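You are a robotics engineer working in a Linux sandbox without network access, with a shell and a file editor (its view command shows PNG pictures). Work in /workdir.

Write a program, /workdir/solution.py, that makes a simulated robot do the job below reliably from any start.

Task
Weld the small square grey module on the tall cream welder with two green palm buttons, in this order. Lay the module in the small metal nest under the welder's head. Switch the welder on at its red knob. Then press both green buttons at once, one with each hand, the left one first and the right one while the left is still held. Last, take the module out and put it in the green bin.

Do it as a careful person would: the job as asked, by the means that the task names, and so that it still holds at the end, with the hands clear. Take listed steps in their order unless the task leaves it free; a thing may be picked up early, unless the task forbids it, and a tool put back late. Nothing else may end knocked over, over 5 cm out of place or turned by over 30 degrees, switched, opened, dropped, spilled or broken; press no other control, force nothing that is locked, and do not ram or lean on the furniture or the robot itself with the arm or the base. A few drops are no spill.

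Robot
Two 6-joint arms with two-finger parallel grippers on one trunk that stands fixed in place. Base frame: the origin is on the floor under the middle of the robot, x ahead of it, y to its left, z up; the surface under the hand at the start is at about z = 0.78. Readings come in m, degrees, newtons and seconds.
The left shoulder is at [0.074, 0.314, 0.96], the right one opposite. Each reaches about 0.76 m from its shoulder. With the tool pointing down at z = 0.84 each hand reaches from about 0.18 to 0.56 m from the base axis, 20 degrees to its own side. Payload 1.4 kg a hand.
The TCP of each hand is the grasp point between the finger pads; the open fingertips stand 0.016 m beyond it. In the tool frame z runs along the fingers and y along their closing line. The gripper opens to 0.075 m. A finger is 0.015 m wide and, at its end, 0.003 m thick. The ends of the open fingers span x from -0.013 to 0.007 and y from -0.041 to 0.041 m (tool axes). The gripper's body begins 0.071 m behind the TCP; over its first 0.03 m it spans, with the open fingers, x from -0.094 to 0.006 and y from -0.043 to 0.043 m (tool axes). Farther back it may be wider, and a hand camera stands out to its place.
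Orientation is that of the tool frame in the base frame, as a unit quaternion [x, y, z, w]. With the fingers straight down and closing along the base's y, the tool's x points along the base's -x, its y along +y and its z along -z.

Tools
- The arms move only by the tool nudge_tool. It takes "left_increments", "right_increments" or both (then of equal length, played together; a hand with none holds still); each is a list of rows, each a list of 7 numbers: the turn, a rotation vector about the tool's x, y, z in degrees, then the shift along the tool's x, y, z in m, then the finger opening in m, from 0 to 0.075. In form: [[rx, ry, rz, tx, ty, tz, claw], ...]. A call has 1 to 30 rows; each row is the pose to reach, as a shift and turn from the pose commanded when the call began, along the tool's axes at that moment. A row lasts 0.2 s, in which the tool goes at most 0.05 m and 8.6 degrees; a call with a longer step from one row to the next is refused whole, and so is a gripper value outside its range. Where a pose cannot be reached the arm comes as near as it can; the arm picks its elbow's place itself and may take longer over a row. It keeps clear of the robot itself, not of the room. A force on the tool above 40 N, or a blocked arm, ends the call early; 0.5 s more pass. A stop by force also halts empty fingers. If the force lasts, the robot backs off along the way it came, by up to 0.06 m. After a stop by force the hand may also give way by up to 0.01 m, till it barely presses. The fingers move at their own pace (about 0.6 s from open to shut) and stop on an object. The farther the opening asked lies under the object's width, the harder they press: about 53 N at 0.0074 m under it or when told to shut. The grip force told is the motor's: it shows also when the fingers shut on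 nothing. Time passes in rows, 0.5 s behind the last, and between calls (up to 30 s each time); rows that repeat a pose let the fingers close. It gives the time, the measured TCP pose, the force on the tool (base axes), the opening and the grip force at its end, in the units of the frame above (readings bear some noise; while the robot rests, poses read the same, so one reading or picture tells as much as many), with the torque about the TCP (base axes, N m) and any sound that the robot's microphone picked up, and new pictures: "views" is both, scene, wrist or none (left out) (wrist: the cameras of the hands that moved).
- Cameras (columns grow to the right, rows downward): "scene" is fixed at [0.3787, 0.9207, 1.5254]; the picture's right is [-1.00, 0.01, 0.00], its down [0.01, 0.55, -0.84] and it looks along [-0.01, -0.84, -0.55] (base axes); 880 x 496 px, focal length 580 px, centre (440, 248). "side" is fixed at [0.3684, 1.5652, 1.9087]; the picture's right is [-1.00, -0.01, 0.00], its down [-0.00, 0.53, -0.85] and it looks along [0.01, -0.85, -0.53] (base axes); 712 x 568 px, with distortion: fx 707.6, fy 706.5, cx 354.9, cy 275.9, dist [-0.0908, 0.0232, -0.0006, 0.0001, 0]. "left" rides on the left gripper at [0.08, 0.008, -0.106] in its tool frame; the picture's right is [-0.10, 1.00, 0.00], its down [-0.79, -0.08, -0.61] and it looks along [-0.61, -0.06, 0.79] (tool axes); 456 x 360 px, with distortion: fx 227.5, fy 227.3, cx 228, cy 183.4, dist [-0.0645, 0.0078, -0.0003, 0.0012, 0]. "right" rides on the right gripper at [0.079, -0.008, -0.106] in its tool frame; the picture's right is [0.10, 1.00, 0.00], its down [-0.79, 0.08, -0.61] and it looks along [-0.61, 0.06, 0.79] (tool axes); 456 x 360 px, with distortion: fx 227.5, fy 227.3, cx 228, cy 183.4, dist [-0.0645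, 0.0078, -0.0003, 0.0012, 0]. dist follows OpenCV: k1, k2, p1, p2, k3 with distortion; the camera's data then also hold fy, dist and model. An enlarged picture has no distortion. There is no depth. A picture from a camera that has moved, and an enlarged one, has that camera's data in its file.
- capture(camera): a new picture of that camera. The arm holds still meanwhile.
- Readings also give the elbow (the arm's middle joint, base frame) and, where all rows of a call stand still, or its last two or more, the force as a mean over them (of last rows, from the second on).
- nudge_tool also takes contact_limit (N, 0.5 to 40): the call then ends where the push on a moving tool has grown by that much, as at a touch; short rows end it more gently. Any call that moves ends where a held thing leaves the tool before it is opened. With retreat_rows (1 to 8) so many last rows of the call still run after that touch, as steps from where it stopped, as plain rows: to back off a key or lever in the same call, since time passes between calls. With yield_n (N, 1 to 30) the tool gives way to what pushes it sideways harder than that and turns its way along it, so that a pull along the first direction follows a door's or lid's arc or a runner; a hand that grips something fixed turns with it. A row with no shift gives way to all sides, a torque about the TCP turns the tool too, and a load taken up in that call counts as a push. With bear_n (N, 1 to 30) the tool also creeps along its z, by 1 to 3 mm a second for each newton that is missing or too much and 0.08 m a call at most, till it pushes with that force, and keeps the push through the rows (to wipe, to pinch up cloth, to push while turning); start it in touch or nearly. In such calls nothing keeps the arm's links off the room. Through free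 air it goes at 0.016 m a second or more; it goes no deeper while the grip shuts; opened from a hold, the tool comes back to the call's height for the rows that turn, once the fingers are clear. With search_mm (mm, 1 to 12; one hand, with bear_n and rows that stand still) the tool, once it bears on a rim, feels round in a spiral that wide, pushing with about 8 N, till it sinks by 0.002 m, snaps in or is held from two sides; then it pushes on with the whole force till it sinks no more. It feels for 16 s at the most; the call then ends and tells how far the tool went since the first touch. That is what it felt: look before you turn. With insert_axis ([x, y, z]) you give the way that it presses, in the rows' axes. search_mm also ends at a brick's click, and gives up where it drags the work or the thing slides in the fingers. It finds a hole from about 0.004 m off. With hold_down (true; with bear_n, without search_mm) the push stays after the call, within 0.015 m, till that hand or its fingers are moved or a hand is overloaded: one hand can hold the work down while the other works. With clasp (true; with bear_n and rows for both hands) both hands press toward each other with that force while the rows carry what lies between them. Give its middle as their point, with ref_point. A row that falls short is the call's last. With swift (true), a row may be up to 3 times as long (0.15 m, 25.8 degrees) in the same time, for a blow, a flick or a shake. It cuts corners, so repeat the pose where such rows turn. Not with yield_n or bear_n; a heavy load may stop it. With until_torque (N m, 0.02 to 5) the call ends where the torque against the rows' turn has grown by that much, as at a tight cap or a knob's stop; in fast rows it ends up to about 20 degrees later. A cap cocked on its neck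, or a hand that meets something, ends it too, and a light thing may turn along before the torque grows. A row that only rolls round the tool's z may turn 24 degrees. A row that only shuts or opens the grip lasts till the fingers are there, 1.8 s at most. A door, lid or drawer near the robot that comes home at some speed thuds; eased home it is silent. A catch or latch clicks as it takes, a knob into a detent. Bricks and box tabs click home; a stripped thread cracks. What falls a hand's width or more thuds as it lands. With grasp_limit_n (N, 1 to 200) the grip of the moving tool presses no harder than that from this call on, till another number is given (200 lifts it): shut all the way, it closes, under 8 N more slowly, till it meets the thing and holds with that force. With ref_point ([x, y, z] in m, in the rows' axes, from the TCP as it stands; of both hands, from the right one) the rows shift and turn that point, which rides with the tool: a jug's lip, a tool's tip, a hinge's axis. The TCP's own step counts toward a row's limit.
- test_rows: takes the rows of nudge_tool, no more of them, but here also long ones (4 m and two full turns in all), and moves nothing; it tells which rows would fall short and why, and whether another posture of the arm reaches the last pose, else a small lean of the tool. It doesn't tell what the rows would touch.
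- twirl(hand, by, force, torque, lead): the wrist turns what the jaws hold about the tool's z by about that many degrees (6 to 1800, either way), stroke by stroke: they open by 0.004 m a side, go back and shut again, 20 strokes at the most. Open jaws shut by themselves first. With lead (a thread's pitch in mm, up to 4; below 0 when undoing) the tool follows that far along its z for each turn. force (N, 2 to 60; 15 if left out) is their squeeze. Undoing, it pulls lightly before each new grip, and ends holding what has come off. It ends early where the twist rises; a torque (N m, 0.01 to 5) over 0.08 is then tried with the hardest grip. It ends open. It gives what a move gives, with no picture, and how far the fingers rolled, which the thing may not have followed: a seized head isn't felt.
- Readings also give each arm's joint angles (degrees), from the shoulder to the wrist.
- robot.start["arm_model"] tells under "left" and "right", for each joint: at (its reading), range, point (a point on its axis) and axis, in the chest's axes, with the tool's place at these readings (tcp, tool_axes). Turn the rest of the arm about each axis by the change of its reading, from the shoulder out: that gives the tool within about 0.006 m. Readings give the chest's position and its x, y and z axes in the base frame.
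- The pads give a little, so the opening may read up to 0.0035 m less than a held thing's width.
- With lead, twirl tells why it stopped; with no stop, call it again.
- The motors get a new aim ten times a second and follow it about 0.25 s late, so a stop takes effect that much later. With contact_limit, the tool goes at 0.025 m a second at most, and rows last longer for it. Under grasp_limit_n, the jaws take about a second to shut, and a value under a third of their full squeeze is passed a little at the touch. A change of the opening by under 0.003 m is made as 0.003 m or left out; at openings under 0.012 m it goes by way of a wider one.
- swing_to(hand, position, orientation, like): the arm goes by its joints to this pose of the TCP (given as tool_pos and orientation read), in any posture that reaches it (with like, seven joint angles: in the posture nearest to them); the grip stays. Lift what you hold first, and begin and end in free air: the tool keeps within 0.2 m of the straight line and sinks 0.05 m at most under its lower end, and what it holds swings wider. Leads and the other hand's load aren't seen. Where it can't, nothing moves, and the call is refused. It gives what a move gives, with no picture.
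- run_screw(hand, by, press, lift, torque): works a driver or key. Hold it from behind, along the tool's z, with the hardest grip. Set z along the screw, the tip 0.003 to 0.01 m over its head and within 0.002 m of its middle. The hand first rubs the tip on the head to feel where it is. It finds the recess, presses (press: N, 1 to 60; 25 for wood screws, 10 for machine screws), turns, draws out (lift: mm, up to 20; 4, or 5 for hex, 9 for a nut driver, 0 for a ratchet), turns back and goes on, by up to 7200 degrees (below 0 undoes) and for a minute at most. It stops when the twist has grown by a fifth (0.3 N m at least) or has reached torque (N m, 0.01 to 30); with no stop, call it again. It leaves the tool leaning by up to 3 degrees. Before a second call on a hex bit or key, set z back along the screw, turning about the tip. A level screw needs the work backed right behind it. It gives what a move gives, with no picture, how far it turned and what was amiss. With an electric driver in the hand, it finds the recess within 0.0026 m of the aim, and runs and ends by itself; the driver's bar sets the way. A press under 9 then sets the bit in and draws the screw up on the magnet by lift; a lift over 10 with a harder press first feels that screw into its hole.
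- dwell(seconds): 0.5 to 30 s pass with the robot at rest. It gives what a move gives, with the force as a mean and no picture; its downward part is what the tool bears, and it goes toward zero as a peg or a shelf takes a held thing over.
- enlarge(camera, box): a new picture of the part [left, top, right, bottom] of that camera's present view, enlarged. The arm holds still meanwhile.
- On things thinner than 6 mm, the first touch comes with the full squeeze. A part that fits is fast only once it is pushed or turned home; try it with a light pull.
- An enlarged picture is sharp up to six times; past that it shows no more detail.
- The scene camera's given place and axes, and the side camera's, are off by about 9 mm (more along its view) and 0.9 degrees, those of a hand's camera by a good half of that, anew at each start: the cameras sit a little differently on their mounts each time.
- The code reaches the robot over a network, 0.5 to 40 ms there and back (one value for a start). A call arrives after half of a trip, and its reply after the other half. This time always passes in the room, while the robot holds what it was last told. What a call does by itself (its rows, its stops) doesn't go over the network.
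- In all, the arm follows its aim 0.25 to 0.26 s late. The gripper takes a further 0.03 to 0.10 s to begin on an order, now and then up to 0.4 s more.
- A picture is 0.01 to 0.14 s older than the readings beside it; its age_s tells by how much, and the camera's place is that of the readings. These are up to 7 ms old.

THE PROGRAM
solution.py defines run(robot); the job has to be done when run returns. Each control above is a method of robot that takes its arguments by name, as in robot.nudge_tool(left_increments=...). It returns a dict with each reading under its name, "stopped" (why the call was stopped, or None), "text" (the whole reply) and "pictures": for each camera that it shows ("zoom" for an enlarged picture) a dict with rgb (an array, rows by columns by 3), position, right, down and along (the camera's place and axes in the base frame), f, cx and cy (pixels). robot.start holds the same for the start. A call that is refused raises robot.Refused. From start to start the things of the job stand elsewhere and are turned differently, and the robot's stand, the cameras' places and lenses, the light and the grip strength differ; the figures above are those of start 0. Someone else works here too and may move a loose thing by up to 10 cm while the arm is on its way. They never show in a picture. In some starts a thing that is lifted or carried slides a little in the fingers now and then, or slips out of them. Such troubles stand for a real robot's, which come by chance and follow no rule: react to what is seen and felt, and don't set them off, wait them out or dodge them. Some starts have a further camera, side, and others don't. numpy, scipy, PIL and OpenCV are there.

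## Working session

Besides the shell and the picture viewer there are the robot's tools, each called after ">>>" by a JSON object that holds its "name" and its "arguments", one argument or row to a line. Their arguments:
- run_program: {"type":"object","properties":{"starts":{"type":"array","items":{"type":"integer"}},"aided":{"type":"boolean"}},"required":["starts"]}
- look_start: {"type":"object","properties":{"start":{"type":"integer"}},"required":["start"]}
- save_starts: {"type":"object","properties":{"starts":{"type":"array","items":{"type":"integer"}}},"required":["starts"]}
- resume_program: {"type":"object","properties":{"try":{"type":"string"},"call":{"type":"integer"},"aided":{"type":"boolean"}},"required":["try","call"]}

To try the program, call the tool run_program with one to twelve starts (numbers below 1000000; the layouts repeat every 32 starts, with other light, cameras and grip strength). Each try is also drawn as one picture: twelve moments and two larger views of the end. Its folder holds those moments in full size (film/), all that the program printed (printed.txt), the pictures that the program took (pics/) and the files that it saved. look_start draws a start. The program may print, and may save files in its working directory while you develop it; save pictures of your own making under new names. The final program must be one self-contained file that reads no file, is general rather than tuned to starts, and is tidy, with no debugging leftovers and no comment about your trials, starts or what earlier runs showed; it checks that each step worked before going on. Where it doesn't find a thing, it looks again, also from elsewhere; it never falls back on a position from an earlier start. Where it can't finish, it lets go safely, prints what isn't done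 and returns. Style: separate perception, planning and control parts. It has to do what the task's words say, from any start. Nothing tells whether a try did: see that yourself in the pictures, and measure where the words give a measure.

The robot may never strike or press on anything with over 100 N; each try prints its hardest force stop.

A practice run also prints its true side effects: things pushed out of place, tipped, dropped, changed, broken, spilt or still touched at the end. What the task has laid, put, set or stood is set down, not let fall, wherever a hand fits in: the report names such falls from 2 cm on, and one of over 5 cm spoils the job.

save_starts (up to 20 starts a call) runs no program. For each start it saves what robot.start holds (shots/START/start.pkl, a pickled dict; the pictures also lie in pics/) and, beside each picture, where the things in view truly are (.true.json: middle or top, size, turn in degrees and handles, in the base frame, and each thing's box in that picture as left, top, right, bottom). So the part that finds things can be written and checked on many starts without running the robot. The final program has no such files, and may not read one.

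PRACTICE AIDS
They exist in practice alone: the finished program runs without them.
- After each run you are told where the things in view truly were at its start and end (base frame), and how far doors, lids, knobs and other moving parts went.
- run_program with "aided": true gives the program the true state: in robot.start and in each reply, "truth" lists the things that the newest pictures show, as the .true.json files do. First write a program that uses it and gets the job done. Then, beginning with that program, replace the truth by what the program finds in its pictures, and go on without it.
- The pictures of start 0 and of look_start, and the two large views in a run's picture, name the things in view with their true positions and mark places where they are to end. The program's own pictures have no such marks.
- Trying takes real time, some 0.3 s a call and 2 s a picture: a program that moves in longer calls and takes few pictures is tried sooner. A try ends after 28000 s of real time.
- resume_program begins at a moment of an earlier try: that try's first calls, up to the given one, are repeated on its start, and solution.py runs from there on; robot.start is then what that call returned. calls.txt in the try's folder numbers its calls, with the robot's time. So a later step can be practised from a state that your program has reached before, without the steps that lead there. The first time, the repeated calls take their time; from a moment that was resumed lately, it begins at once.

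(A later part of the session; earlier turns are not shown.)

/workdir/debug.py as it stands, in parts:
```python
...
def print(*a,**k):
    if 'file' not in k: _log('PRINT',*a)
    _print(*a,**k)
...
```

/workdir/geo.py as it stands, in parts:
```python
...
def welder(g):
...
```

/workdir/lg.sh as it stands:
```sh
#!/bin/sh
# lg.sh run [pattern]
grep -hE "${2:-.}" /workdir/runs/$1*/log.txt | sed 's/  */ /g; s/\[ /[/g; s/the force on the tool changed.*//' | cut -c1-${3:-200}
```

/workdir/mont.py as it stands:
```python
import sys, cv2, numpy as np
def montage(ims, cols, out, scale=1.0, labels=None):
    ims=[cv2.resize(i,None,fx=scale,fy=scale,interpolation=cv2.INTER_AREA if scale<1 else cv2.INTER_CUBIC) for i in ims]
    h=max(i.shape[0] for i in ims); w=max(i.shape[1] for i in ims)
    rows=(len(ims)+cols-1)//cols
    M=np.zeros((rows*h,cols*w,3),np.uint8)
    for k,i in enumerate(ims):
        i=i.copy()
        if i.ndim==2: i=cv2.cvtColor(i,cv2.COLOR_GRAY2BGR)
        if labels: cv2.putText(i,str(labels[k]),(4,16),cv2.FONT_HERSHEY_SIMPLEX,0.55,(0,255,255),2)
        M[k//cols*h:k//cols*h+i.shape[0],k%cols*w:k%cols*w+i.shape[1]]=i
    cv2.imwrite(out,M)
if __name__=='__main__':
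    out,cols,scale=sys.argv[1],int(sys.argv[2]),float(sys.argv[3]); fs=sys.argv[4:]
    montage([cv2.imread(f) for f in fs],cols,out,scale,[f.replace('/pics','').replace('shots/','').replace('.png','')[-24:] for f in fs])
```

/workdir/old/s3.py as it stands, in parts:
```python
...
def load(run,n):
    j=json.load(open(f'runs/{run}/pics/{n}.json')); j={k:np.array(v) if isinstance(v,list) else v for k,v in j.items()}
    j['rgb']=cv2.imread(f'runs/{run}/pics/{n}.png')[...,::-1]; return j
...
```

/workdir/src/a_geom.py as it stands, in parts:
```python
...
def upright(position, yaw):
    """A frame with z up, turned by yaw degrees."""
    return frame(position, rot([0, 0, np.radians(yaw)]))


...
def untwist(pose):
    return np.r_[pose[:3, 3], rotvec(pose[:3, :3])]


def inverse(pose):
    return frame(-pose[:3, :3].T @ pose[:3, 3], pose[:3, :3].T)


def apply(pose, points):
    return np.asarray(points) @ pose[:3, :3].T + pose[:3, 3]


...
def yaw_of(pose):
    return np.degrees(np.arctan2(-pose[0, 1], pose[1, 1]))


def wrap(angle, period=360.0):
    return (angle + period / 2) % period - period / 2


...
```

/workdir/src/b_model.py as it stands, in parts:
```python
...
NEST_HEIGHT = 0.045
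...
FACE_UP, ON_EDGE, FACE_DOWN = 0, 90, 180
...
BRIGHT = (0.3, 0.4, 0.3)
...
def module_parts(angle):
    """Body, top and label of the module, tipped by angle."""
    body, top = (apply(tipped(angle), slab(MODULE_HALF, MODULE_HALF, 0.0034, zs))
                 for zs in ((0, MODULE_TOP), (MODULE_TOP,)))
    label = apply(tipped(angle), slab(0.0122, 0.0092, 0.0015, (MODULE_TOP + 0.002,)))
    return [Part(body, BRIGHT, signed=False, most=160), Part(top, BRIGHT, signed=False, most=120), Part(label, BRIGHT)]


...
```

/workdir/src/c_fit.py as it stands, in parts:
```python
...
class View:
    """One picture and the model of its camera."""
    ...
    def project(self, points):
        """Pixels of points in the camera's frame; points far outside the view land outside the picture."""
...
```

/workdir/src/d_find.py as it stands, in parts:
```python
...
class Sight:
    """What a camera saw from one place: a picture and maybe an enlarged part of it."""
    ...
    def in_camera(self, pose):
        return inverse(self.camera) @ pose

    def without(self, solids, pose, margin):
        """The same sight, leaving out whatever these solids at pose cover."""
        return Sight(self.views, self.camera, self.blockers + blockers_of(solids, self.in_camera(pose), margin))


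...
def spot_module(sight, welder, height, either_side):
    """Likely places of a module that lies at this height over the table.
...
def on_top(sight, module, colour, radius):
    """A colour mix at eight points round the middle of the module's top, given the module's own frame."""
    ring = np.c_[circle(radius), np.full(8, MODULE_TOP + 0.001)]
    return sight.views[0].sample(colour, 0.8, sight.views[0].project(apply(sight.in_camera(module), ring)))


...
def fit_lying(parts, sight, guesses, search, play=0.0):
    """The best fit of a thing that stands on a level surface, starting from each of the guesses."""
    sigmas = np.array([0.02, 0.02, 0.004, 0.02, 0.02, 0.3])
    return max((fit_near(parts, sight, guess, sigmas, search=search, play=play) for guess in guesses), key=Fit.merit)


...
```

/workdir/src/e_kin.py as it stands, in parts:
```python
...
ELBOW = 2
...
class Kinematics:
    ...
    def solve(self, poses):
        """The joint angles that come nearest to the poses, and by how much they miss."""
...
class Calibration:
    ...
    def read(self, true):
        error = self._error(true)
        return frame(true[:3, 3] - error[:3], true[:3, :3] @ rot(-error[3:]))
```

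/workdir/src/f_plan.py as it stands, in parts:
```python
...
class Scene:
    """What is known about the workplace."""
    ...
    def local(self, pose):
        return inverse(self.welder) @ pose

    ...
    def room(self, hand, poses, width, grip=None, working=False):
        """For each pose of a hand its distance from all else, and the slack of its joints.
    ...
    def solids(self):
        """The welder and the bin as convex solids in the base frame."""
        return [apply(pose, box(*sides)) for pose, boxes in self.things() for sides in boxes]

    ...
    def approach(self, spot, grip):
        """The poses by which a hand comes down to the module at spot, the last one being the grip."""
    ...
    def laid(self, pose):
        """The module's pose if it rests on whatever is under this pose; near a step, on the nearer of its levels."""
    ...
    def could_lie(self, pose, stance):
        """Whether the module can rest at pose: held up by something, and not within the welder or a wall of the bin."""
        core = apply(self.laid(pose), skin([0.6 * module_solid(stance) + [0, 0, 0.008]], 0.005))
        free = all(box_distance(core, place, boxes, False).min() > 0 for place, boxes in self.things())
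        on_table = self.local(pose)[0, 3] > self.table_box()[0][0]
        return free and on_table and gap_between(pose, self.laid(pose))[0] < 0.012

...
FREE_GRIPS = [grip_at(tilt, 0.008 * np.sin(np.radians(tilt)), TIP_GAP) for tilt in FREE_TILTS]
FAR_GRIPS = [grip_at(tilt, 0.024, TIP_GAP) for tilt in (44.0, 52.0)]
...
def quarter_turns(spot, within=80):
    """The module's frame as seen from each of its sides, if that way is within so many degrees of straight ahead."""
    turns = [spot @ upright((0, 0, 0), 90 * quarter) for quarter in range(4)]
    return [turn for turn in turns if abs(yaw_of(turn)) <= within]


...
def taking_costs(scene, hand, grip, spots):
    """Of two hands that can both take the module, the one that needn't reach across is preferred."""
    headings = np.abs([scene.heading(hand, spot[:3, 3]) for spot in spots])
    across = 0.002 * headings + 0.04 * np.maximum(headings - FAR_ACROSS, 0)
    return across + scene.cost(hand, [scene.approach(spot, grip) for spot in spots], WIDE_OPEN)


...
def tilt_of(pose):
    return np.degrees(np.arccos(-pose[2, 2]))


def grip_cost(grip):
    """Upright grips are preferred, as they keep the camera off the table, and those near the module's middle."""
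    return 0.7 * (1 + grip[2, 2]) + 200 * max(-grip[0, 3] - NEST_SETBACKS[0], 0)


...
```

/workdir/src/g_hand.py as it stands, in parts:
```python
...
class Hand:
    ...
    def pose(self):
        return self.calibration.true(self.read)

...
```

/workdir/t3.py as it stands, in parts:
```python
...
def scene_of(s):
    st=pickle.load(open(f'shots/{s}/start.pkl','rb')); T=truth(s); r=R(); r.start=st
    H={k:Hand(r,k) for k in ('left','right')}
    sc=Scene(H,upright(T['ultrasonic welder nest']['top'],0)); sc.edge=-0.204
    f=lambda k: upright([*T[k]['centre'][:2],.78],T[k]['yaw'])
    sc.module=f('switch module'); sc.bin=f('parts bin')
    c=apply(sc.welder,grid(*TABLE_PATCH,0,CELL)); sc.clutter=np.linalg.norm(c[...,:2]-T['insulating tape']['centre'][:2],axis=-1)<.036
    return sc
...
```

```bash
cd /workdir && ./lg.sh 048_start177 'fit_|PLAN|PRINT' 190 | tail -40; cat runs/047_start177/pics/211_right.json; cat runs/047_start177/pics/212_zoom.json
```

```text
[88 113] f22 fit_welder sup 0.72 n 225 [0.9 -0.4 0.5 -0.1 -0.1 -0. ]
[90 120] PRINT Done: switch the welder on.
[94 125] f23 fit_welder sup 0.71 n 297 [-1.8 -1.2 -0.6 0.5 0.3 -0.1]
[100 136] f24 fit_welder sup 0.64 n 298 [-2.9 1.1 -1.1 0.2 0.2 0.6]
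[125 167] PRINT Done: press both green buttons.
[129 175] f25 fit_bin sup 0.95 n 184 at [-25.7 -522.2 -48.4] 15.8 tilt 1.7 err [6.3 -10.2 -3.4] -0.2 true [-32. -512. -45.] 16.0 tilt 0
[134 184] f26 fit_welder sup 0.78 n 359 [-1.7 -2.1 -3.5 0.3 1. -0.6]
[134 184] f27 fit_face_up sup 0.97 n 473 at [-0.5 0.2 0.8] -0.6 tilt 0.1 err [0.5 0.2 0.8] 0.4 true [-1. 0. 0.] -1.0 tilt 0
[134 184] PLAN right tilt 67 yaw -1 -> [-133. -240. -45.] -0 cost 4.1 edge -0.21599999999999997 room 10.1 27.5
[139 200] f28 fit_welder sup 0.68 n 424 [-1.6 3.1 -1.2 0.1 0.1 0.4]
[147 211] PRINT Trying again: the module slipped out of the fingers.
[154 223] f29 fit_welder sup 0.77 n 189 [-4.4 2.9 -6.3 0.8 0.6 -0.3]
[154 223] f30 fit_bin sup 0.95 n 59 at [-34. -517.2 -47.7] 14.9 tilt 0.2 err [-2. -5.2 -2.7] -1.1 true [-32. -512. -45.] 16.0 tilt 0
[154 223] f31 fit_face_up sup 0.22 n 86 at [-220.1 -32. -45.2] 0.4 tilt 0.0 err [-213.1 -31. -45.2] 1.4 true [-7. -1. 0.] -1.0 tilt 0
[154 223] f32 fit_face_up sup 0.29 n 42 at [-220.3 -511.3 -45.1] -1.5 tilt 0.0 err [-213.3 -510.3 -45.1] -0.5 true [-7. -1. 0.] -1.0 tilt 0
[154 223] f33 fit_face_up sup 0.00 n 0 at [120. -76. -15.] -0.0 tilt 0.0 err [127. -75. -15.] 1.0 true [-7. -1. 0.] -1.0 tilt 0
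[154 223] f34 fit_face_up sup 0.30 n 101 at [-30.1 32. -14.9] 4.9 tilt 0.1 err [-23.1 33. -14.9] 5.9 true [-7. -1. 0.] -1.0 tilt 0
[154 223] f35 fit_face_up sup 0.90 n 86 at [-5. -3.3 -0.3] -3.2 tilt 0.1 err [2. -2.3 -0.3] -2.2 true [-7. -1. 0.] -1.0 tilt 0
[158 232] f36 fit_welder sup 0.00 n 0 [0. -0. 0. 0. 0. 0.]
[158 232] f37 fit_welder sup 0.00 n 0 [0. -0. 0. 0. 0. 0.]
[158 232] f38 fit_bin sup 0.69 n 233 at [-25.2 -521.2 -47.3] 15.5 tilt 1.6 err [6.8 -9.2 -2.3] -0.5 true [-32. -512. -45.] 16.0 tilt 0
[161 236] f39 fit_welder sup 0.00 n 0 [0. -0. 0. 0. 0. 0.]
[161 236] f40 fit_welder sup 0.00 n 0 [0. -0. 0. 0. 0. 0.]
[161 236] f41 fit_bin sup 0.96 n 184 at [-26.6 -523.1 -48.3] 15.6 tilt 1.6 err [5.4 -11.1 -3.3] -0.4 true [-32. -512. -45.] 16.0 tilt 0
[166 246] f42 fit_welder sup 0.82 n 439 [0.3 0.4 -0.3 0.1 0. -0. ]
[166 246] f43 fit_face_up sup 0.96 n 476 at [-6.5 -1.6 1. ] -1.0 tilt 0.1 err [0.5 -0.6 1. ] 0.0 true [-7. -1. 0.] -1.0 tilt 0
[166 246] PLAN left tilt 67 yaw -1 -> [-133. -200. -45.] -15 cost 3.5 edge -0.21599999999999997 room 14.0 24.299999999999997
[170 258] f44 fit_welder sup 0.86 n 424 [-2.5 -2. 1.6 -0.7 0.1 -0. ]
[195 289] f45 fit_welder sup 0.90 n 79 [0.6 -0.3 3.2 0. -0.2 0. ]
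[195 289] f46 fit_face_up sup 0.92 n 496 at [-129.3 -200.3 -41.9] -14.6 tilt 0.7 err [-0.3 -0.3 3.1] -0.6 true [-129. -200. -45.] -14.0 tilt 0
[195 289] PLAN right tilt 36 yaw 75 -> [-32. -537.1 -41. ] -44 cost 1.4 edge -0.21599999999999997 room 30.200000000000003 15.7
[200 308] f47 fit_welder sup 0.67 n 51 [3.6 -1.4 5.7 0.6 -0.6 -0.5]
[200 308] f48 fit_face_up sup 0.70 n 551 at [-128.2 -197.4 -46.5] -14.8 tilt 1.8 err [0.8 2.6 -1.5] -0.8 true [-129. -200. -45.] -14.0 tilt 0
[215 327] f49 fit_bin sup 0.82 n 249 at [-33.5 -521.3 -46.9] 16.0 tilt 1.0 err [-1.5 -9.3 -1.9] 0.0 true [-32. -512. -45.] 16.0 tilt 0
[233 353] f50 fit_welder sup 0.00 n 0 [-0. -0. 0. 0. 0. 0.]
[233 353] f51 fit_welder sup 0.00 n 0 [-0. -0. 0. 0. 0. 0.]
[233 353] f52 fit_face_up sup 0.84 n 503 at [-37.4 -536.9 -36.8] -44.6 tilt 0.6 err [-2.4 -8.9 4.2] 0.4 true [-35. -528. -41.] -45.0 tilt 0
[233 353] f53 fit_overturned sup 0.84 n 412 at [-37.3 -536.9 -36.9] -44.6 tilt 0.6 err [-2.3 -8.9 4.1] 0.4 true [-35. -528. -41.] -45.0 tilt 0
[233 353] f54 fit_overturned sup 0.37 n 413 at [-47.8 -547.7 -40.1] -44.6 tilt 1.2 err [-12.8 -19.7 0.9] 0.4 true [-35. -528. -41.] -45.0 tilt 0
[233 353] PRINT Done: put the module in the green bin.
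{"position": [0.427, -0.5136, 0.9293], "right": [0.0882, 0.9957, -0.0282], "down": [0.3585, -0.0053, 0.9336], "along": [0.9294, -0.0924, -0.3574], "f": 227.5, "cx": 228.0, "cy": 183.4, "fy": 227.3, "dist": [-0.0645, 0.0078, -0.0003, 0.0012, 0], "model": "radial", "age_s": 0.023}{"position": [0.427, -0.5136, 0.9293], "right": [0.0882, 0.9957, -0.0282], "down": [0.3585, -0.0053, 0.9336], "along": [0.9294, -0.0924, -0.3574], "f": 621.5, "cx": 231.4, "cy": 393.5, "age_s": 0.033}
```

```bash
cd /workdir && cat > t65.py <<'EOF'
import sys,json,pickle,glob,os
exec(''.join(open(f).read() for f in sorted(glob.glob('src/*.py'))))
np.set_printoptions(precision=1,suppress=True,linewidth=200)
U=np.array([1e3,1e3,1e3,57.3,57.3,57.3])
def pic(p):
    d=json.load(open(p+'.json')); d['rgb']=cv2.imread(p+'.png')[...,::-1].copy(); return d
F=pickle.load(open('runs/048_start177/fits.pkl','rb'))
f=[x for x in F if x['n']==52][0]
print('cal',untwist(inverse(f['views'][0]['pose'])@f['camera'])*U)
C=inverse(f['views'][0]['pose'])@f['camera']
P='runs/047_start177/pics/'
sc=Scene({},f['scene']['welder']); sc.bin=f['scene']['bin']; sc.edge=f['scene']['edge']
print(sc.welder[:3,3],sc.bin[:3,3])
guess=sc.laid(sc.welder@upright((0.601-0.64-0.002,-0.528-0.009,-0.041),46))
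for names in (['211_right','212_zoom'],['215_right','216_zoom'],['219_right'],['222_right'],['244_right'],['247_right']):
    vs=[View(pic(P+n)) for n in names]
    s=Sight(vs,vs[0].pose@C)
    s2=s.without(sc.solids(),np.eye(4),-0.002)
    fit=fit_lying(module_parts(FACE_UP),s2,[guess,guess@upright((0,0,0),90)],3)
    middle, rim = (on_top(s2, fit.pose, BRIGHT, radius) for radius in (0.006, 0.0195))
    print(names,f'{fit.support:.2f}',fit.count,sc.local(fit.pose)[:3,3]*1e3,yaw_of(fit.pose),'label',np.percentile(middle,70)-np.median(rim),sc.could_lie(fit.pose,0))
    print('   spots',[ (sc.local(upright(p,0))[:3,3]*1e3).round().tolist() for p in spot_module(s,sc.welder,0,False)])
EOF
python3 t65.py
```

```text
cal [10.2  2.7  7.6  2.1 -2.  -0.2]
[0.6 0.  0.8] [ 0.6 -0.5  0.8]
['211_right', '212_zoom'] 0.88 506 [ -39.8 -537.1  -37.9] 46.44481679349737 label 0.050214767 True
   spots []
['215_right', '216_zoom'] 0.92 457 [ -38.9 -536.5  -37.7] 46.32414140567008 label 0.04923439 True
   spots []
['219_right'] 0.72 113 [ -36.7 -536.6  -40. ] 46.60239596523142 label 0.060776234 True
   spots []
['222_right'] 0.69 114 [ -35.9 -533.9  -39. ] 46.90622941048514 label 0.023683071 True
   spots []
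['244_right'] 0.98 118 [ -42.8 -531.9  -42.2] 46.36390056287896 label 0.131145 True
   spots []
['247_right'] 0.77 94 [ -35.5 -536.1  -39.7] 46.89619055373868 label 0.13045692 True
   spots []
```

```bash
cd /workdir && cat >> t65.py <<'EOF'
    print(np.exp(middle)-14,np.exp(rim)-14)
    px=vs[0].project(apply(s.in_camera(fit.pose),np.array([[0,0,0.02]])))[0].astype(int)
    crops=globals().get('crops',[])+[vs[0].rgb[px[1]-40:px[1]+40,px[0]-50:px[0]+50,::-1]]
from mont import montage
montage(crops,3,'tmp/m.png',4)
EOF
python3 t65.py
```

```text
cal [10.2  2.7  7.6  2.1 -2.  -0.2]
[0.6 0.  0.8] [ 0.6 -0.5  0.8]
['211_right', '212_zoom'] 0.88 506 [ -39.8 -537.1  -37.9] 46.44481679349737 label 0.050214767 True
   spots []
[254.7 254.4 252.2 254.4 254.5 254.4 253.9 253.5] [242.1 245.1 244.5 240.4 238.2 236.9 238.7 246.9]
['215_right', '216_zoom'] 0.92 457 [ -38.9 -536.5  -37.7] 46.32414140567008 label 0.04923439 True
   spots []
[254.5 254.6 253.7 254.4 254.6 254.4 254.8 254.2] [242.5 243.8 244.1 238.6 240.9 233.  235.8 247. ]
['219_right'] 0.72 113 [ -36.7 -536.6  -40. ] 46.60239596523142 label 0.060776234 True
   spots []
[253.6 254.  252.9 254.  253.7 253.3 254.3 254.1] [238.6 237.4 243.9 236.8 238.1 233.  238.4 243.1]
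['222_right'] 0.69 114 [ -35.9 -533.9  -39. ] 46.90622941048514 label 0.023683071 True
   spots []
[254.8 255.  254.5 254.2 254.2 254.1 254.2 254.3] [248.3 248.8 248.9 246.4 248.2 243.8 242.6 250.9]
['244_right'] 0.98 118 [ -42.8 -531.9  -42.2] 46.36390056287896 label 0.131145 True
   spots []
[254.1 254.6 252.  254.2 254.1 253.6 254.4 253.7] [223.2 221.8 222.4 220.9 216.  214.7 212.  221.5]
['247_right'] 0.77 94 [ -35.5 -536.1  -39.7] 46.89619055373868 label 0.13045692 True
   spots []
[253.6 253.1 253.8 254.3 254.6 255.  254.1 254.6] [223.1 222.2 223.1 217.3 221.3 213.9 217.7 224.9]
```

View /workdir/tmp/m.png

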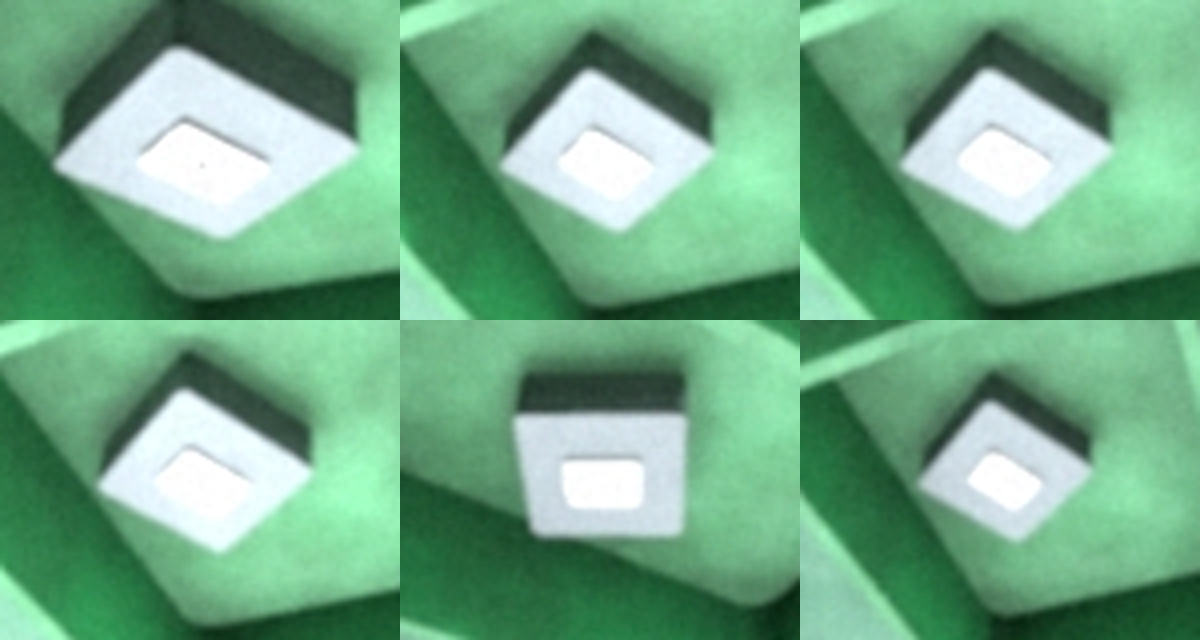

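```bash
cd /workdir && ls runs/*/fits.pkl | wc -l; du -sh runs; df -h . | tail -1; cat > t66.py <<'EOF'
import sys,json,pickle,glob,os
exec(''.join(open(f).read() for f in sorted(glob.glob('src/*.py'))))
np.set_printoptions(precision=2,suppress=True,linewidth=200)
def mk(d):
    v=View.__new__(View); v.__dict__.update(d); v._maps={}; return v
R=[]
for p in sorted(glob.glob('runs/*/fits.pkl')):
    try: F=pickle.load(open(p,'rb'))
    except Exception as e: continue
    for f in F:
        if f['name'] not in('fit_face_up','fit_module') or 'switch module' not in f['truth']: continue
        T=f['truth']['switch module']
        if np.linalg.norm(np.array(T['centre'][:2])-f['truth']['ultrasonic welder nest']['top'][:2]-(inverse(f['scene']['welder'])@f['fit'])[:2,3])>0.015 or abs(wrap(yaw_of(f['fit'])-T['yaw'],90))>5: continue
        vs=[mk(v) for v in f['views']]
        row=[]
        for v in (vs[0],vs[-1]):
            s=Sight([v],f['camera'])
            for col in (BRIGHT,(1.0,0,0)):
                m,r=(on_top(s,f['fit'],col,rad) for rad in (0.006,0.0195))
                row+=[np.exp(np.percentile(m,70))-14,np.exp(np.median(r))-14]
        R.append((p.split('/')[1],f['n'],T['tilt'],len(vs),*row))
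pickle.dump(R,open('tmp/labels.pkl','wb')); print(len(R))
EOF
time python3 t66.py; grep -h 'fit_face_up\|fit_module' runs/*/log.txt | grep -o 'true \[[^]]*\] [-0-9.]* tilt 0' | tr -d '[]' | awk '$4<-40 && $3>0 && $3<215 && $2>-125 {print $2,$3,$5}' | sort -u | awk '{printf "(%s %s %s) ",$1,$2,$3}'
```

```text
81
5.2G	runs
/dev/vda        252G  7.9G   74G  10% /
975
(-121. 160. -8.0) (-29. 187. -41.0) (-42. 192. -41.0) (-44. 205. 35.0) (-52. 194. -31.0) (-77. 200. 19.0) (60. 208. 44.0) 
real	0m8.161s
user	0m4.526s
sys	0m1.308s
```

```bash
cd /workdir && diff old/src_041/f_plan.py src/f_plan.py | grep '^<' | head -80; diff old/src_041/i_job.py src/i_job.py | grep '^<' | head -80; cat t60.py | head -50
```

```text
< AMPLE_SLACK = np.radians(12)
< REGRASP_COST, FAILURE_COST, LEAN_COST = 0.3, 0.4, 1.0
<         self.failures = []
<         exposed = (self.from_bin(points) < BIN_DOUBT) & (points[:, 2] < TABLE_Z + BIN_TOP + 0.03)
<         The way should keep as much room as there is at its ends, and gain some if there is hardly any.
<         at_ends = self.room(hand, [hand.pose, goal], width, hand.grip)[0]
<             spare = (distance - wanted).min() + 0.002
<             return [shifted(lifted, -back * spot[:3, 0]), lifted, pose]
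<         height = BIN_TOP + 0.018 if self.in_bin(spot) else 0.036
<     across = 0.002 * np.abs([scene.heading(hand, spot[:3, 3]) for spot in spots])
<                key=lambda transfer: transfer.cost + FAILURE_COST * scene.failures.count(transfer.kind()))
< def plan_putting(scene, hand, spots, costs=0.0):
<     """Those of the spots where a hand can set down the module that it holds, best first."""
<         raise Trouble("the module isn't where it was")
<         raise Trouble("the module has been moved")
<         spot = scene.bin @ inverse(before) @ spot
<         if gap_between(hand.pose, scene.approach(spot, hand.grip)[0])[0] < 0.02 and scene.in_bin(spot):
<             return spot
<         spot = next(iter(plan_putting(scene, hand, bin_spots(scene))), None)
<         here = scene.laid(hand.pose @ inverse(hand.grip))
<             lower(hand, scene.laid(hand.pose @ inverse(hand.grip)) @ hand.grip)
<             scene.stance, scene.failures = transfer.end_stance, []
<             scene.failures.append(transfer.kind())
from t3 import *
from multiprocessing import Pool
def elbow(sc,hand,poses): return np.degrees(hand.arm.solve(poses)[0][:,ELBOW].min())
def work(s):
    sc=scene_of(s); out=[]
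    for targets,grips,done in (([sc.welder],NEST_GRIPS,lambda: sc.in_nest(sc.module,.004)),(bin_spots(sc),FREE_GRIPS,lambda: sc.in_bin(sc.module))):
        for k in range(4):
            t=plan_transfer(sc,targets,grips)
            if t is None: out.append('NONE'); sc.module=sc.welder; break
            d=[1e3*sc.room(t.hand,sc.approach(t.source,t.grip),.075,None,True)[0].min(),1e3*sc.room(t.hand,sc.approach(t.target,t.grip),RELEASE_OPENING,t.grip,True)[0].min()]
            out.append(f'{t.hand.side[0]}{tilt_of(t.grip):.0f}{"L"*int(t.target[2,2]<.99)} e{elbow(sc,t.hand,sc.approach(t.source,t.grip)):.0f}/{elbow(sc,t.hand,sc.approach(t.target,t.grip)):.0f} d{d[0]:.0f}/{d[1]:.0f}')
            sc.module=t.target
            if done(): break
    return f'{s} '+' | '.join(out)
if __name__=='__main__':
    for l in Pool(2).map(work,range(32),1): print(l)
```

```bash
cd /workdir && python3 - <<'EOF'
import pickle,numpy as np
np.set_printoptions(precision=2,suppress=True,linewidth=200)
R=pickle.load(open('tmp/labels.pkl','rb'))
up=[r for r in R if r[2]<10]; dn=[r for r in R if r[2]>170]
A=np.array([r[3:] for r in up]); print(len(up),len(dn))
c=lambda m,r: np.log((m+14)/(r+14))
for name,i in (('wide bright',1),('wide red',3),('zoom bright',5),('zoom red',7)):
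    B=A if i<5 else A[A[:,0]==2]
    print(name,'rim pct',np.percentile(B[:,i+1],[0,1,10,50,90,99,100]),'contrast',np.percentile(c(B[:,i],B[:,i+1]),[0,1,3,10,50,100]))
for r in sorted(up,key=lambda r:c(r[4],r[5]))[:22]: print(r[:4],np.array(r[4:]).round())
print()
for r in dn: print(r[:4],np.array(r[4:]).round())
EOF
cat t3.py | head -40; grep -l 'def push\|def drag\|def plan_push\|PUSH_' old/src_0*/*.py
```

```text
949 21
wide bright rim pct [ 68.83  77.52  97.51 131.05 161.12 189.09 227.56] contrast [-0.14  0.23  0.33  0.41  0.52  0.59]
wide red rim pct [ 67.07  74.07  94.28 124.7  153.71 178.87 213.77] contrast [-0.12  0.27  0.38  0.46  0.55  0.62]
zoom bright rim pct [ 57.51  64.1   81.09 109.07 137.89 158.31 188.43] contrast [-0.18  0.43  0.48  0.51  0.55  0.66]
zoom red rim pct [ 55.75  59.63  77.41 104.17 131.49 150.43 176.48] contrast [-0.16  0.48  0.51  0.55  0.59  0.69]
('014_start0', 27, 0, 2) [129. 150. 125. 143. 118. 144. 115. 137.]
('015_start0', 17, 0, 2) [92. 98. 89. 96. 77. 81. 74. 78.]
('048_start177', 52, 0, 2) [254. 228. 254. 214. 255. 188. 255. 176.]
('028_start6', 34, 0, 2) [255. 218. 255. 214. 255. 161. 255. 157.]
('027_start6', 71, 0, 2) [255. 215. 255. 211. 254. 156. 255. 152.]
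('026_start12', 8, 0, 1) [253. 211. 253. 199. 253. 211. 253. 199.]
('027_start12', 8, 0, 1) [254. 211. 254. 199. 254. 211. 254. 199.]
('028_start12', 8, 0, 1) [254. 210. 254. 199. 254. 210. 254. 199.]
('048_start177', 16, 0, 2) [255. 209. 255. 197. 254. 161. 253. 150.]
('028_start6', 36, 0, 2) [255. 202. 255. 198. 255. 165. 255. 162.]
('028_start12', 18, 0, 1) [254. 197. 254. 186. 254. 197. 254. 186.]
('027_start12', 24, 0, 2) [254. 190. 254. 179. 255. 157. 255. 146.]
('028_start12', 22, 0, 2) [254. 189. 255. 179. 242. 140. 238. 132.]
('014_start0', 7, 0, 1) [254. 182. 254. 172. 254. 182. 254. 172.]
('028_start9', 32, 0, 2) [255. 182. 255. 171. 239. 133. 233. 124.]
('035_start51', 32, 0, 2) [201. 143. 197. 140. 203. 120. 201. 117.]
('027_start12', 36, 0, 2) [254. 181. 254. 171. 254. 159. 254. 148.]
('015_start0', 7, 0, 1) [254. 181. 254. 172. 254. 181. 254. 172.]
('027_start6', 64, 0, 1) [253. 179. 255. 175. 253. 179. 255. 175.]
('031_start6', 7, 0, 1) [254. 180. 254. 176. 254. 180. 254. 176.]
('028_start12', 12, 0, 2) [254. 180. 254. 169. 254. 155. 254. 146.]
('037_start100', 39, 0, 2) [255. 179. 255. 174. 241. 141. 243. 137.]

('027_start6', 24, 180, 1) [179. 176. 174. 173. 179. 176. 174. 173.]
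('027_start6', 25, 180, 1) [179. 176. 174. 173. 179. 176. 174. 173.]
('027_start6', 27, 180, 2) [184. 183. 180. 178. 162. 161. 158. 157.]
('027_start6', 28, 180, 2) [184. 183. 180. 178. 162. 161. 158. 157.]
('027_start6', 30, 180, 2) [161. 150. 157. 147. 158. 151. 155. 147.]
('027_start6', 31, 180, 2) [161. 150. 157. 147. 158. 151. 155. 147.]
('027_start6', 35, 180, 2) [141. 136. 138. 134. 126. 125. 123. 122.]
('027_start6', 36, 180, 2) [141. 136. 138. 134. 126. 125. 123. 122.]
('027_start6', 42, 180, 2) [138. 140. 135. 138. 126. 128. 123. 124.]
('027_start6', 43, 180, 2) [138. 140. 135. 138. 126. 128. 123. 124.]
('033_start25', 112, 180, 1) [122. 121. 114. 112. 122. 121. 114. 112.]
('033_start25', 116, 180, 2) [124. 124. 115. 115. 103. 102.  96.  95.]
('033_start25', 120, 180, 2) [125. 115. 115. 108. 108. 104. 101.  97.]
('033_start3', 28, 180, 2) [138. 137. 137. 136. 124. 122. 122. 121.]
('033_start3', 32, 180, 2) [138. 128. 136. 127. 129. 121. 128. 121.]
('033_start3', 36, 180, 2) [127. 124. 127. 123. 123. 121. 122. 120.]
('033_start3', 76, 180, 1) [137. 137. 136. 135. 137. 137. 136. 135.]
('033_start3', 80, 180, 2) [147. 147. 145. 146. 130. 131. 128. 129.]
('033_start3', 84, 180, 2) [104. 101.  98.  96.  84.  81.  79.  77.]
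('033_start3', 88, 180, 2) [135. 134. 127. 127. 121. 118. 114. 111.]
('033_start3', 93, 180, 2) [161. 159. 152. 151. 133. 132. 126. 125.]
from dev import *
class R: pass
def scene_of(s):
    st=pickle.load(open(f'shots/{s}/start.pkl','rb')); T=truth(s); r=R(); r.start=st
    H={k:Hand(r,k) for k in ('left','right')}
    sc=Scene(H,upright(T['ultrasonic welder nest']['top'],0)); sc.edge=-0.204
    f=lambda k: upright([*T[k]['centre'][:2],.78],T[k]['yaw'])
    sc.module=f('switch module'); sc.bin=f('parts bin')
    c=apply(sc.welder,grid(*TABLE_PATCH,0,CELL)); sc.clutter=np.linalg.norm(c[...,:2]-T['insulating tape']['centre'][:2],axis=-1)<.036
    return sc
def show(sc,t):
    if t is None: return 'NONE'
    L=sc.local(t.target); tilt=np.degrees(np.arccos(-t.grip[2,2]))
    return f'{t.hand.side[0]}{tilt:.0f} y{yaw_of(t.source):.0f}->({L[0,3]:.2f},{L[1,3]:.2f},{yaw_of(L):.0f}) c{t.cost:.1f} d{1e3*sc.room(t.hand,sc.approach(t.source,t.grip),.075,None,True)[0].min():.0f}/{1e3*sc.room(t.hand,sc.approach(t.target,t.grip),RELEASE_OPENING,t.grip,True)[0].min():.0f}'
if __name__=='__main__':
  for s in map(int,sys.argv[1:]):
    sc=scene_of(s); out=[]; t0=time.time()
    for targets,grips,done in (([sc.welder],NEST_GRIPS,lambda: sc.in_nest(sc.module,.004)),(bin_spots(sc),FREE_GRIPS,lambda: sc.in_bin(sc.module))):
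        for k in range(4):
            t=plan_transfer(sc,targets,grips); out.append(show(sc,t))
            if t is None: sc.module=sc.welder; break
            sc.module=t.target
            if done(): break
    print(s,' | '.join(out),round(time.time()-t0),flush=True)
old/src_027/g_hand.py
old/src_027/i_job.py
old/src_030/g_hand.py
old/src_030/i_job.py
old/src_035/g_hand.py
old/src_035/i_job.py
old/src_036/g_hand.py
old/src_036/i_job.py
old/src_039/g_hand.py
old/src_039/i_job.py
old/src_041/g_hand.py
old/src_041/i_job.py
old/src_041pre/f_plan.py
old/src_041pre/g_hand.py
old/src_041pre/i_job.py
old/src_047/g_hand.py
old/src_047/i_job.py
```

```bash
cd /workdir && cat dev.py | head -20; cat > t67.py <<'EOF'
from t3 import *
from multiprocessing import Pool
def work(a):
    s,y,x=a
    sc=scene_of(s); sc.clutter[:]=False; out=[]
    hand=sc.hands['left']
    for yaw in range(-45,45,15):
        sc.module=sc.welder@upright((x,y,-NEST_HEIGHT),yaw)
        best=(np.inf,'  none      ')
        for grip in FREE_GRIPS+FAR_GRIPS+globals().get('ASIDE_GRIPS',[]):
            src=quarter_turns(sc.module); c=taking_costs(sc,hand,grip,src)+grip_cost(grip); k=np.argmin(c)
            if c[k]<best[0]:
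                ap=sc.approach(src[k],grip)
                best=(c[k],f'{tilt_of(grip):2.0f}{"F" if grip[0,3]<-.02 else " "}{"a" if abs(grip[1,3])>1e-4 else " "} d{1e3*sc.room(hand,ap,.075,None,True)[0].min():2.0f} e{np.degrees(hand.arm.solve(ap)[0][:,ELBOW].min()):3.0f}')
        out.append(best[1])
    return f'{sc.welder[0,3]:.2f},{sc.welder[1,3]:5.2f} x{x:5.2f} y{y:.3f} '+' | '.join(out)
if __name__=='__main__':
    for l in Pool(2).map(work,[(s,y,x) for s in (12,20,16) for y in (.187,.2) for x in (-.09,-.05,-.02,.01,.04,.07,.1)],1): print(l)
EOF
time python3 t67.py
```

```text
import json, pickle, glob, os, sys, time
for _f in sorted(glob.glob('/workdir/src/*.py')): exec(compile(open(_f).read(),_f,'exec'))
from mont import montage
np.set_printoptions(precision=4, suppress=True, linewidth=200)
def truth(s):
    T={}
    for f in glob.glob(f'/workdir/shots/{s}/pics/*.true.json'):
        j=json.load(open(f))
        L=j if isinstance(j,list) else j.get('things',j)
        if isinstance(L,dict): T.update(L)
        else: T.update({t['name']:t for t in L})
    return T
def draw(parts,view,pose,blockers=(),s=1,flip=False,gamma=1.0,im=None,col=(255,0,255)):
    if im is None:
        im=cv2.resize((255*(view.rgb[...,::-1]/255.)**gamma).astype(np.uint8),None,fx=s,fy=s,interpolation=cv2.INTER_CUBIC)
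    o=outline_of(parts,view,pose,blockers)
    for p in view.project(apply(pose,o.points)):
        cv2.circle(im,tuple(np.round(((p+0.5)*s-0.5)*16).astype(int)),10,col,-1,cv2.LINE_AA,4)
    return im[::-1,::-1].copy() if flip else im
def mkview(d):
0.69, 0.00 x-0.09 y0.187 31   d27 e 63 | 40   d17 e 84 | 44F  d25 e 99 | 44F  d14 e 97 | 44   d29 e 53 | 31   d37 e 53
0.69, 0.00 x-0.05 y0.187 44F  d17 e 73 | 52F  d 9 e 92 |   none       |   none       | 52F  d 9 e 28 | 49   d12 e 59
0.69, 0.00 x-0.02 y0.187 44F  d17 e 57 | 52F  d 9 e 81 |   none       |   none       |   none       | 49   d12 e 36
0.69, 0.00 x 0.01 y0.187 44F  d17 e 33 | 52F  d 9 e 68 |   none       |   none       |   none       |   none      
0.69, 0.00 x 0.04 y0.187   none       | 52F  d 9 e 51 |   none       |   none       |   none       |   none      
0.69, 0.00 x 0.07 y0.187   none       |   none       |   none       |   none       |   none       |   none      
0.69, 0.00 x 0.10 y0.187   none       |   none       |   none       |   none       |   none       |   none      
0.69, 0.00 x-0.09 y0.200 25   d30 e 51 | 25   d18 e 56 | 52   d14 e104 | 52   d11 e103 | 44   d29 e 52 | 31   d42 e 54
0.69, 0.00 x-0.05 y0.200 44   d17 e 66 | 49   d13 e 83 | 44   d11 e 79 | 31   d 8 e 49 |   none       | 44   d24 e 50
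0.69, 0.00 x-0.02 y0.200 49   d17 e 59 | 49   d13 e 70 | 44   d11 e 65 | 40   d 4 e 56 |   none       | 49   d17 e 35
0.69, 0.00 x 0.01 y0.200 49   d17 e 37 | 49   d13 e 54 | 44   d11 e 47 | 44   d 3 e 47 |   none       |   none      
0.69, 0.00 x 0.04 y0.200   none       | 52   d 9 e 39 | 49   d11 e 38 | 52   d 5 e 47 |   none       |   none      
0.69, 0.00 x 0.07 y0.200   none       |   none       | 52F  d 9 e 37 | 52F  d 5 e 37 |   none       |   none      
0.69, 0.00 x 0.10 y0.200   none       |   none       |   none       |   none       |   none       |   none      
0.69, 0.10 x-0.09 y0.187 25   d26 e 52 | 40   d17 e 85 | 44F  d25 e101 | 44F  d14 e102 | 44   d29 e 39 | 31   d37 e 51
0.69, 0.10 x-0.05 y0.187 44F  d17 e 68 | 52F  d 9 e 91 |   none       |   none       |   none       | 49   d12 e 49
0.69, 0.10 x-0.02 y0.187 44F  d17 e 52 | 52F  d 9 e 80 |   none       |   none       |   none       | 52F  d 9 e 29
0.69, 0.10 x 0.01 y0.187 52   d 5 e 38 | 52F  d 9 e 67 |   none       |   none       |   none       |   none      
0.69, 0.10 x 0.04 y0.187   none       | 52F  d 9 e 49 |   none       |   none       |   none       |   none      
0.69, 0.10 x 0.07 y0.187   none       |   none       |   none       |   none       |   none       |   none      
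0.69, 0.10 x 0.10 y0.187   none       |   none       |   none       |   none       |   none       |   none      
0.69, 0.10 x-0.09 y0.200 25   d30 e 51 | 25   d18 e 58 | 52   d14 e105 | 52   d11 e107 | 44   d29 e 35 | 36   d42 e 56
0.69, 0.10 x-0.05 y0.200 44   d17 e 62 | 49   d13 e 81 | 44   d11 e 80 | 31   d 8 e 56 | 25   d 3 e 31 | 49   d17 e 46
0.69, 0.10 x-0.02 y0.200 49   d17 e 53 | 49   d13 e 68 | 44   d11 e 67 | 36   d 5 e 51 |   none       | 36   d 4 e 38
0.69, 0.10 x 0.01 y0.200 52   d 9 e 35 | 49   d13 e 52 | 44   d11 e 50 | 40   d 4 e 41 |   none       |   none      
0.69, 0.10 x 0.04 y0.200   none       | 52   d 9 e 35 | 49   d11 e 41 | 52   d 5 e 54 |   none       |   none      
0.69, 0.10 x 0.07 y0.200   none       |   none       | 52F  d 9 e 39 | 52F  d 5 e 45 |   none       |   none      
0.69, 0.10 x 0.10 y0.200   none       |   none       |   none       |   none       |   none       |   none      
0.64,-0.05 x-0.09 y0.187 25   d26 e 71 | 40   d17 e 98 | 44F  d25 e109 | 44F  d14 e107 | 25   d35 e 59 | 25   d37 e 66
0.64,-0.05 x-0.05 y0.187 44F  d17 e 91 | 52F  d 9 e106 |   none       |   none       | 40   d19 e 55 | 49   d12 e 82
0.64,-0.05 x-0.02 y0.187 44F  d17 e 79 | 52F  d 9 e 97 |   none       |   none       | 49   d17 e 46 | 49   d12 e 69
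0.64,-0.05 x 0.01 y0.187 44F  d17 e 66 | 52F  d 9 e 86 |   none       |   none       |   none       | 49   d12 e 52
0.64,-0.05 x 0.04 y0.187 44F  d17 e 49 | 52F  d 9 e 74 |   none       |   none       |   none       | 52   d 9 e 33
0.64,-0.05 x 0.07 y0.187 52F  d 9 e 46 | 52F  d 9 e 60 |   none       |   none       |   none       |   none      
0.64,-0.05 x 0.10 y0.187   none       | 52F  d 9 e 38 |   none       |   none       |   none       |   none      
0.64,-0.05 x-0.09 y0.200 25   d30 e 72 | 25   d18 e 75 | 52   d14 e115 | 52   d11 e112 | 25   d45 e 60 | 25   d42 e 67
0.64,-0.05 x-0.05 y0.200 44   d17 e 86 | 49   d13 e 98 | 44   d11 e 93 | 25   d 8 e 56 | 40   d32 e 55 | 31   d21 e 57
0.64,-0.05 x-0.02 y0.200 44   d17 e 74 | 49   d13 e 88 | 44   d11 e 82 | 31   d 7 e 54 | 49   d17 e 46 | 40   d23 e 55
0.64,-0.05 x 0.01 y0.200 44   d17 e 59 | 49   d13 e 76 | 44   d11 e 70 | 36   d 5 e 49 |   none       | 49   d17 e 53
0.64,-0.05 x 0.04 y0.200 49   d17 e 52 | 49   d13 e 62 | 44   d11 e 55 | 44   d 5 e 52 |   none       | 52   d 9 e 34
0.64,-0.05 x 0.07 y0.200 52   d 9 e 34 | 49   d13 e 43 | 49   d11 e 48 | 52   d 5 e 53 |   none       |   none      
0.64,-0.05 x 0.10 y0.200   none       | 52F  d 9 e 40 | 52   d 9 e 30 | 52F  d 5 e 44 |   none       |   none      
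real	0m12.247s
user	0m23.795s
sys	0m0.263s
```

```bash
cd /workdir && diff old/src_041pre/f_plan.py old/src_041/f_plan.py; diff old/src_041pre/i_job.py old/src_041/i_job.py; ls -la --time-style=full-iso old/src_041pre old/src_041 | head -30; ls x*.py; for r in 037 038 039 040 041 042 043; do ls -d runs/${r}_* | tr '\n' ' '; echo; done; grep -l 'PLAN push\|PUSH' runs/*/log.txt
```

```text
19d18
< PUSH_GAP, PUSH_HOVER = 0.01, 0.045
364,386d362
< 
< 
< def least_taking_cost(scene, spot):
<     return min(taking_costs(scene, hand, grip, quarter_turns(spot)).min()
<                for hand, grip in itertools.product(scene.hands.values(), FREE_GRIPS + FAR_GRIPS))
< 
< 
< def plan_push(scene):
<     """For a module that no grip fits: a hand, its pose with shut fingertips behind it, and the shift that frees it."""
<     if scene.stance == ON_EDGE or scene.on_welder(scene.module) or np.isfinite(least_taking_cost(scene, scene.module)):
<         return None
<     best = (np.inf, None)
<     for side, length in itertools.product(quarter_turns(scene.module, 180), (0.03, 0.06)):
<         tip, shift = apply(side, [-MODULE_HALF - PUSH_GAP, 0, 0.01]), length * side[:3, 0]
<         onward = least_taking_cost(scene, shifted(side, shift))
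<         for hand, tilt in itertools.product(scene.hands.values(), (20, 30, 40, 48, 54)):
<             pose = tool_frame(tip, scene.heading(hand, tip), tilt) @ frame(-FINGERTIP)
<             way = [shifted(pose, part * shift) for part in (0.3, 0.65, 1)]
<             cost = onward + 0.005 * tilt + scene.cost(hand, [[shifted(pose, [0, 0, PUSH_HOVER]), pose]], 0.0)[0]
<             cost += scene.cost(hand, [way], 0.0, inverse(scene.module) @ pose)[0]
<             if cost < best[0]:
<                 best = (cost, (hand, pose, shift * (1 + PUSH_GAP / length)))
<     return best[1]
173,189d172
< def push_free(scene, hand, pose, shift):
<     """Slide the module over the table with shut fingertips, unless it has been moved meanwhile."""
<     planned = scene.module
<     make_room(scene, hand)
<     go(scene, hand, shifted(pose, [0, 0, PUSH_HOVER]))
<     if measure_module(scene, hand) and gap_between(planned, scene.module)[0] < 0.012:
<         pose = shifted(pose, scene.module[:3, 3] - planned[:3, 3])
<         hand.set_opening(0.0, grasp_limit_n=20)
<         hand.reach([shifted(pose, [0, 0, 0.018])])
<         if hand.feel(pose) < 0.007:
<             scene.module = shifted(scene.module, shift - (hand.feel(shifted(pose, shift)) + PUSH_GAP) * normed(shift))
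<         hand.relax()
<         hand.move([shifted(hand.pose, [0, 0, PUSH_HOVER] - PUSH_GAP * normed(shift))], SLOW)
<         hand.set_opening(WIDE_OPEN)
<     inspect_module(scene, hand)
< 
< 
200,204c183
<             way_out = plan_push(scene)
<             if way_out is None:
<                 break
<             push_free(scene, *way_out)
<             continue
---
>             break
old/src_041:
total 124
drwxr-xr-x  2 agent agent  4096 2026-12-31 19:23:23.484727978 +0000 .
drwxr-xr-x 13 agent agent  4096 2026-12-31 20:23:17.497836136 +0000 ..
-rw-r--r--  1 agent agent  3279 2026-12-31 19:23:23.484727978 +0000 a_geom.py
-rw-r--r--  1 agent agent  9581 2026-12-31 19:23:23.484561997 +0000 b_model.py
-rw-r--r--  1 agent agent 12492 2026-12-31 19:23:23.484343717 +0000 c_fit.py
-rw-r--r--  1 agent agent 10857 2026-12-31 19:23:23.484666668 +0000 d_find.py
-rw-r--r--  1 agent agent  4907 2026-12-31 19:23:23.484610977 +0000 e_kin.py
-rw-r--r--  1 agent agent 20641 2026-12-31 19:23:23.484682818 +0000 f_plan.py
-rw-r--r--  1 agent agent  9017 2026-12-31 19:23:23.484628957 +0000 g_hand.py
-rw-r--r--  1 agent agent 10469 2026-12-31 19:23:23.484714768 +0000 h_look.py
-rw-r--r--  1 agent agent 13882 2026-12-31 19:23:23.484740908 +0000 i_job.py

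old/src_041pre:
total 124
drwxr-xr-x  2 agent agent  4096 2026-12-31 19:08:06.774451575 +0000 .
drwxr-xr-x 13 agent agent  4096 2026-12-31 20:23:17.497836136 +0000 ..
-rw-r--r--  1 agent agent  3279 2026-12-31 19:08:06.774451575 +0000 a_geom.py
-rw-r--r--  1 agent agent  9581 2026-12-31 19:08:06.774337025 +0000 b_model.py
-rw-r--r--  1 agent agent 12492 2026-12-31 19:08:06.774271355 +0000 c_fit.py
-rw-r--r--  1 agent agent 10857 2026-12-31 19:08:06.774403175 +0000 d_find.py
-rw-r--r--  1 agent agent  4907 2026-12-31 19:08:06.774360515 +0000 e_kin.py
-rw-r--r--  1 agent agent 22015 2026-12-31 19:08:06.774417855 +0000 f_plan.py
-rw-r--r--  1 agent agent  9017 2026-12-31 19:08:06.774387325 +0000 g_hand.py
-rw-r--r--  1 agent agent 10469 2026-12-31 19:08:06.774437355 +0000 h_look.py
-rw-r--r--  1 agent agent 14858 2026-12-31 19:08:06.774463555 +0000 i_job.py
x1.py
x2.py
x3.py
x4.py
x5.py
x6.py
x7.py
x8.py
x9.py
runs/037_start100 runs/037_start104 
runs/038_start100 
runs/039_start136 runs/039_start137 runs/039_start142 
runs/040_start132 runs/040_start138 runs/040_start140 
runs/041_start150 runs/041_start151 runs/041_start152 runs/041_start153 runs/041_start154 runs/041_start155 runs/041_start156 runs/041_start157 runs/041_start158 runs/041_start159 runs/041_start160 runs/041_start161 
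runs/042_start153 
runs/043_start153 
```

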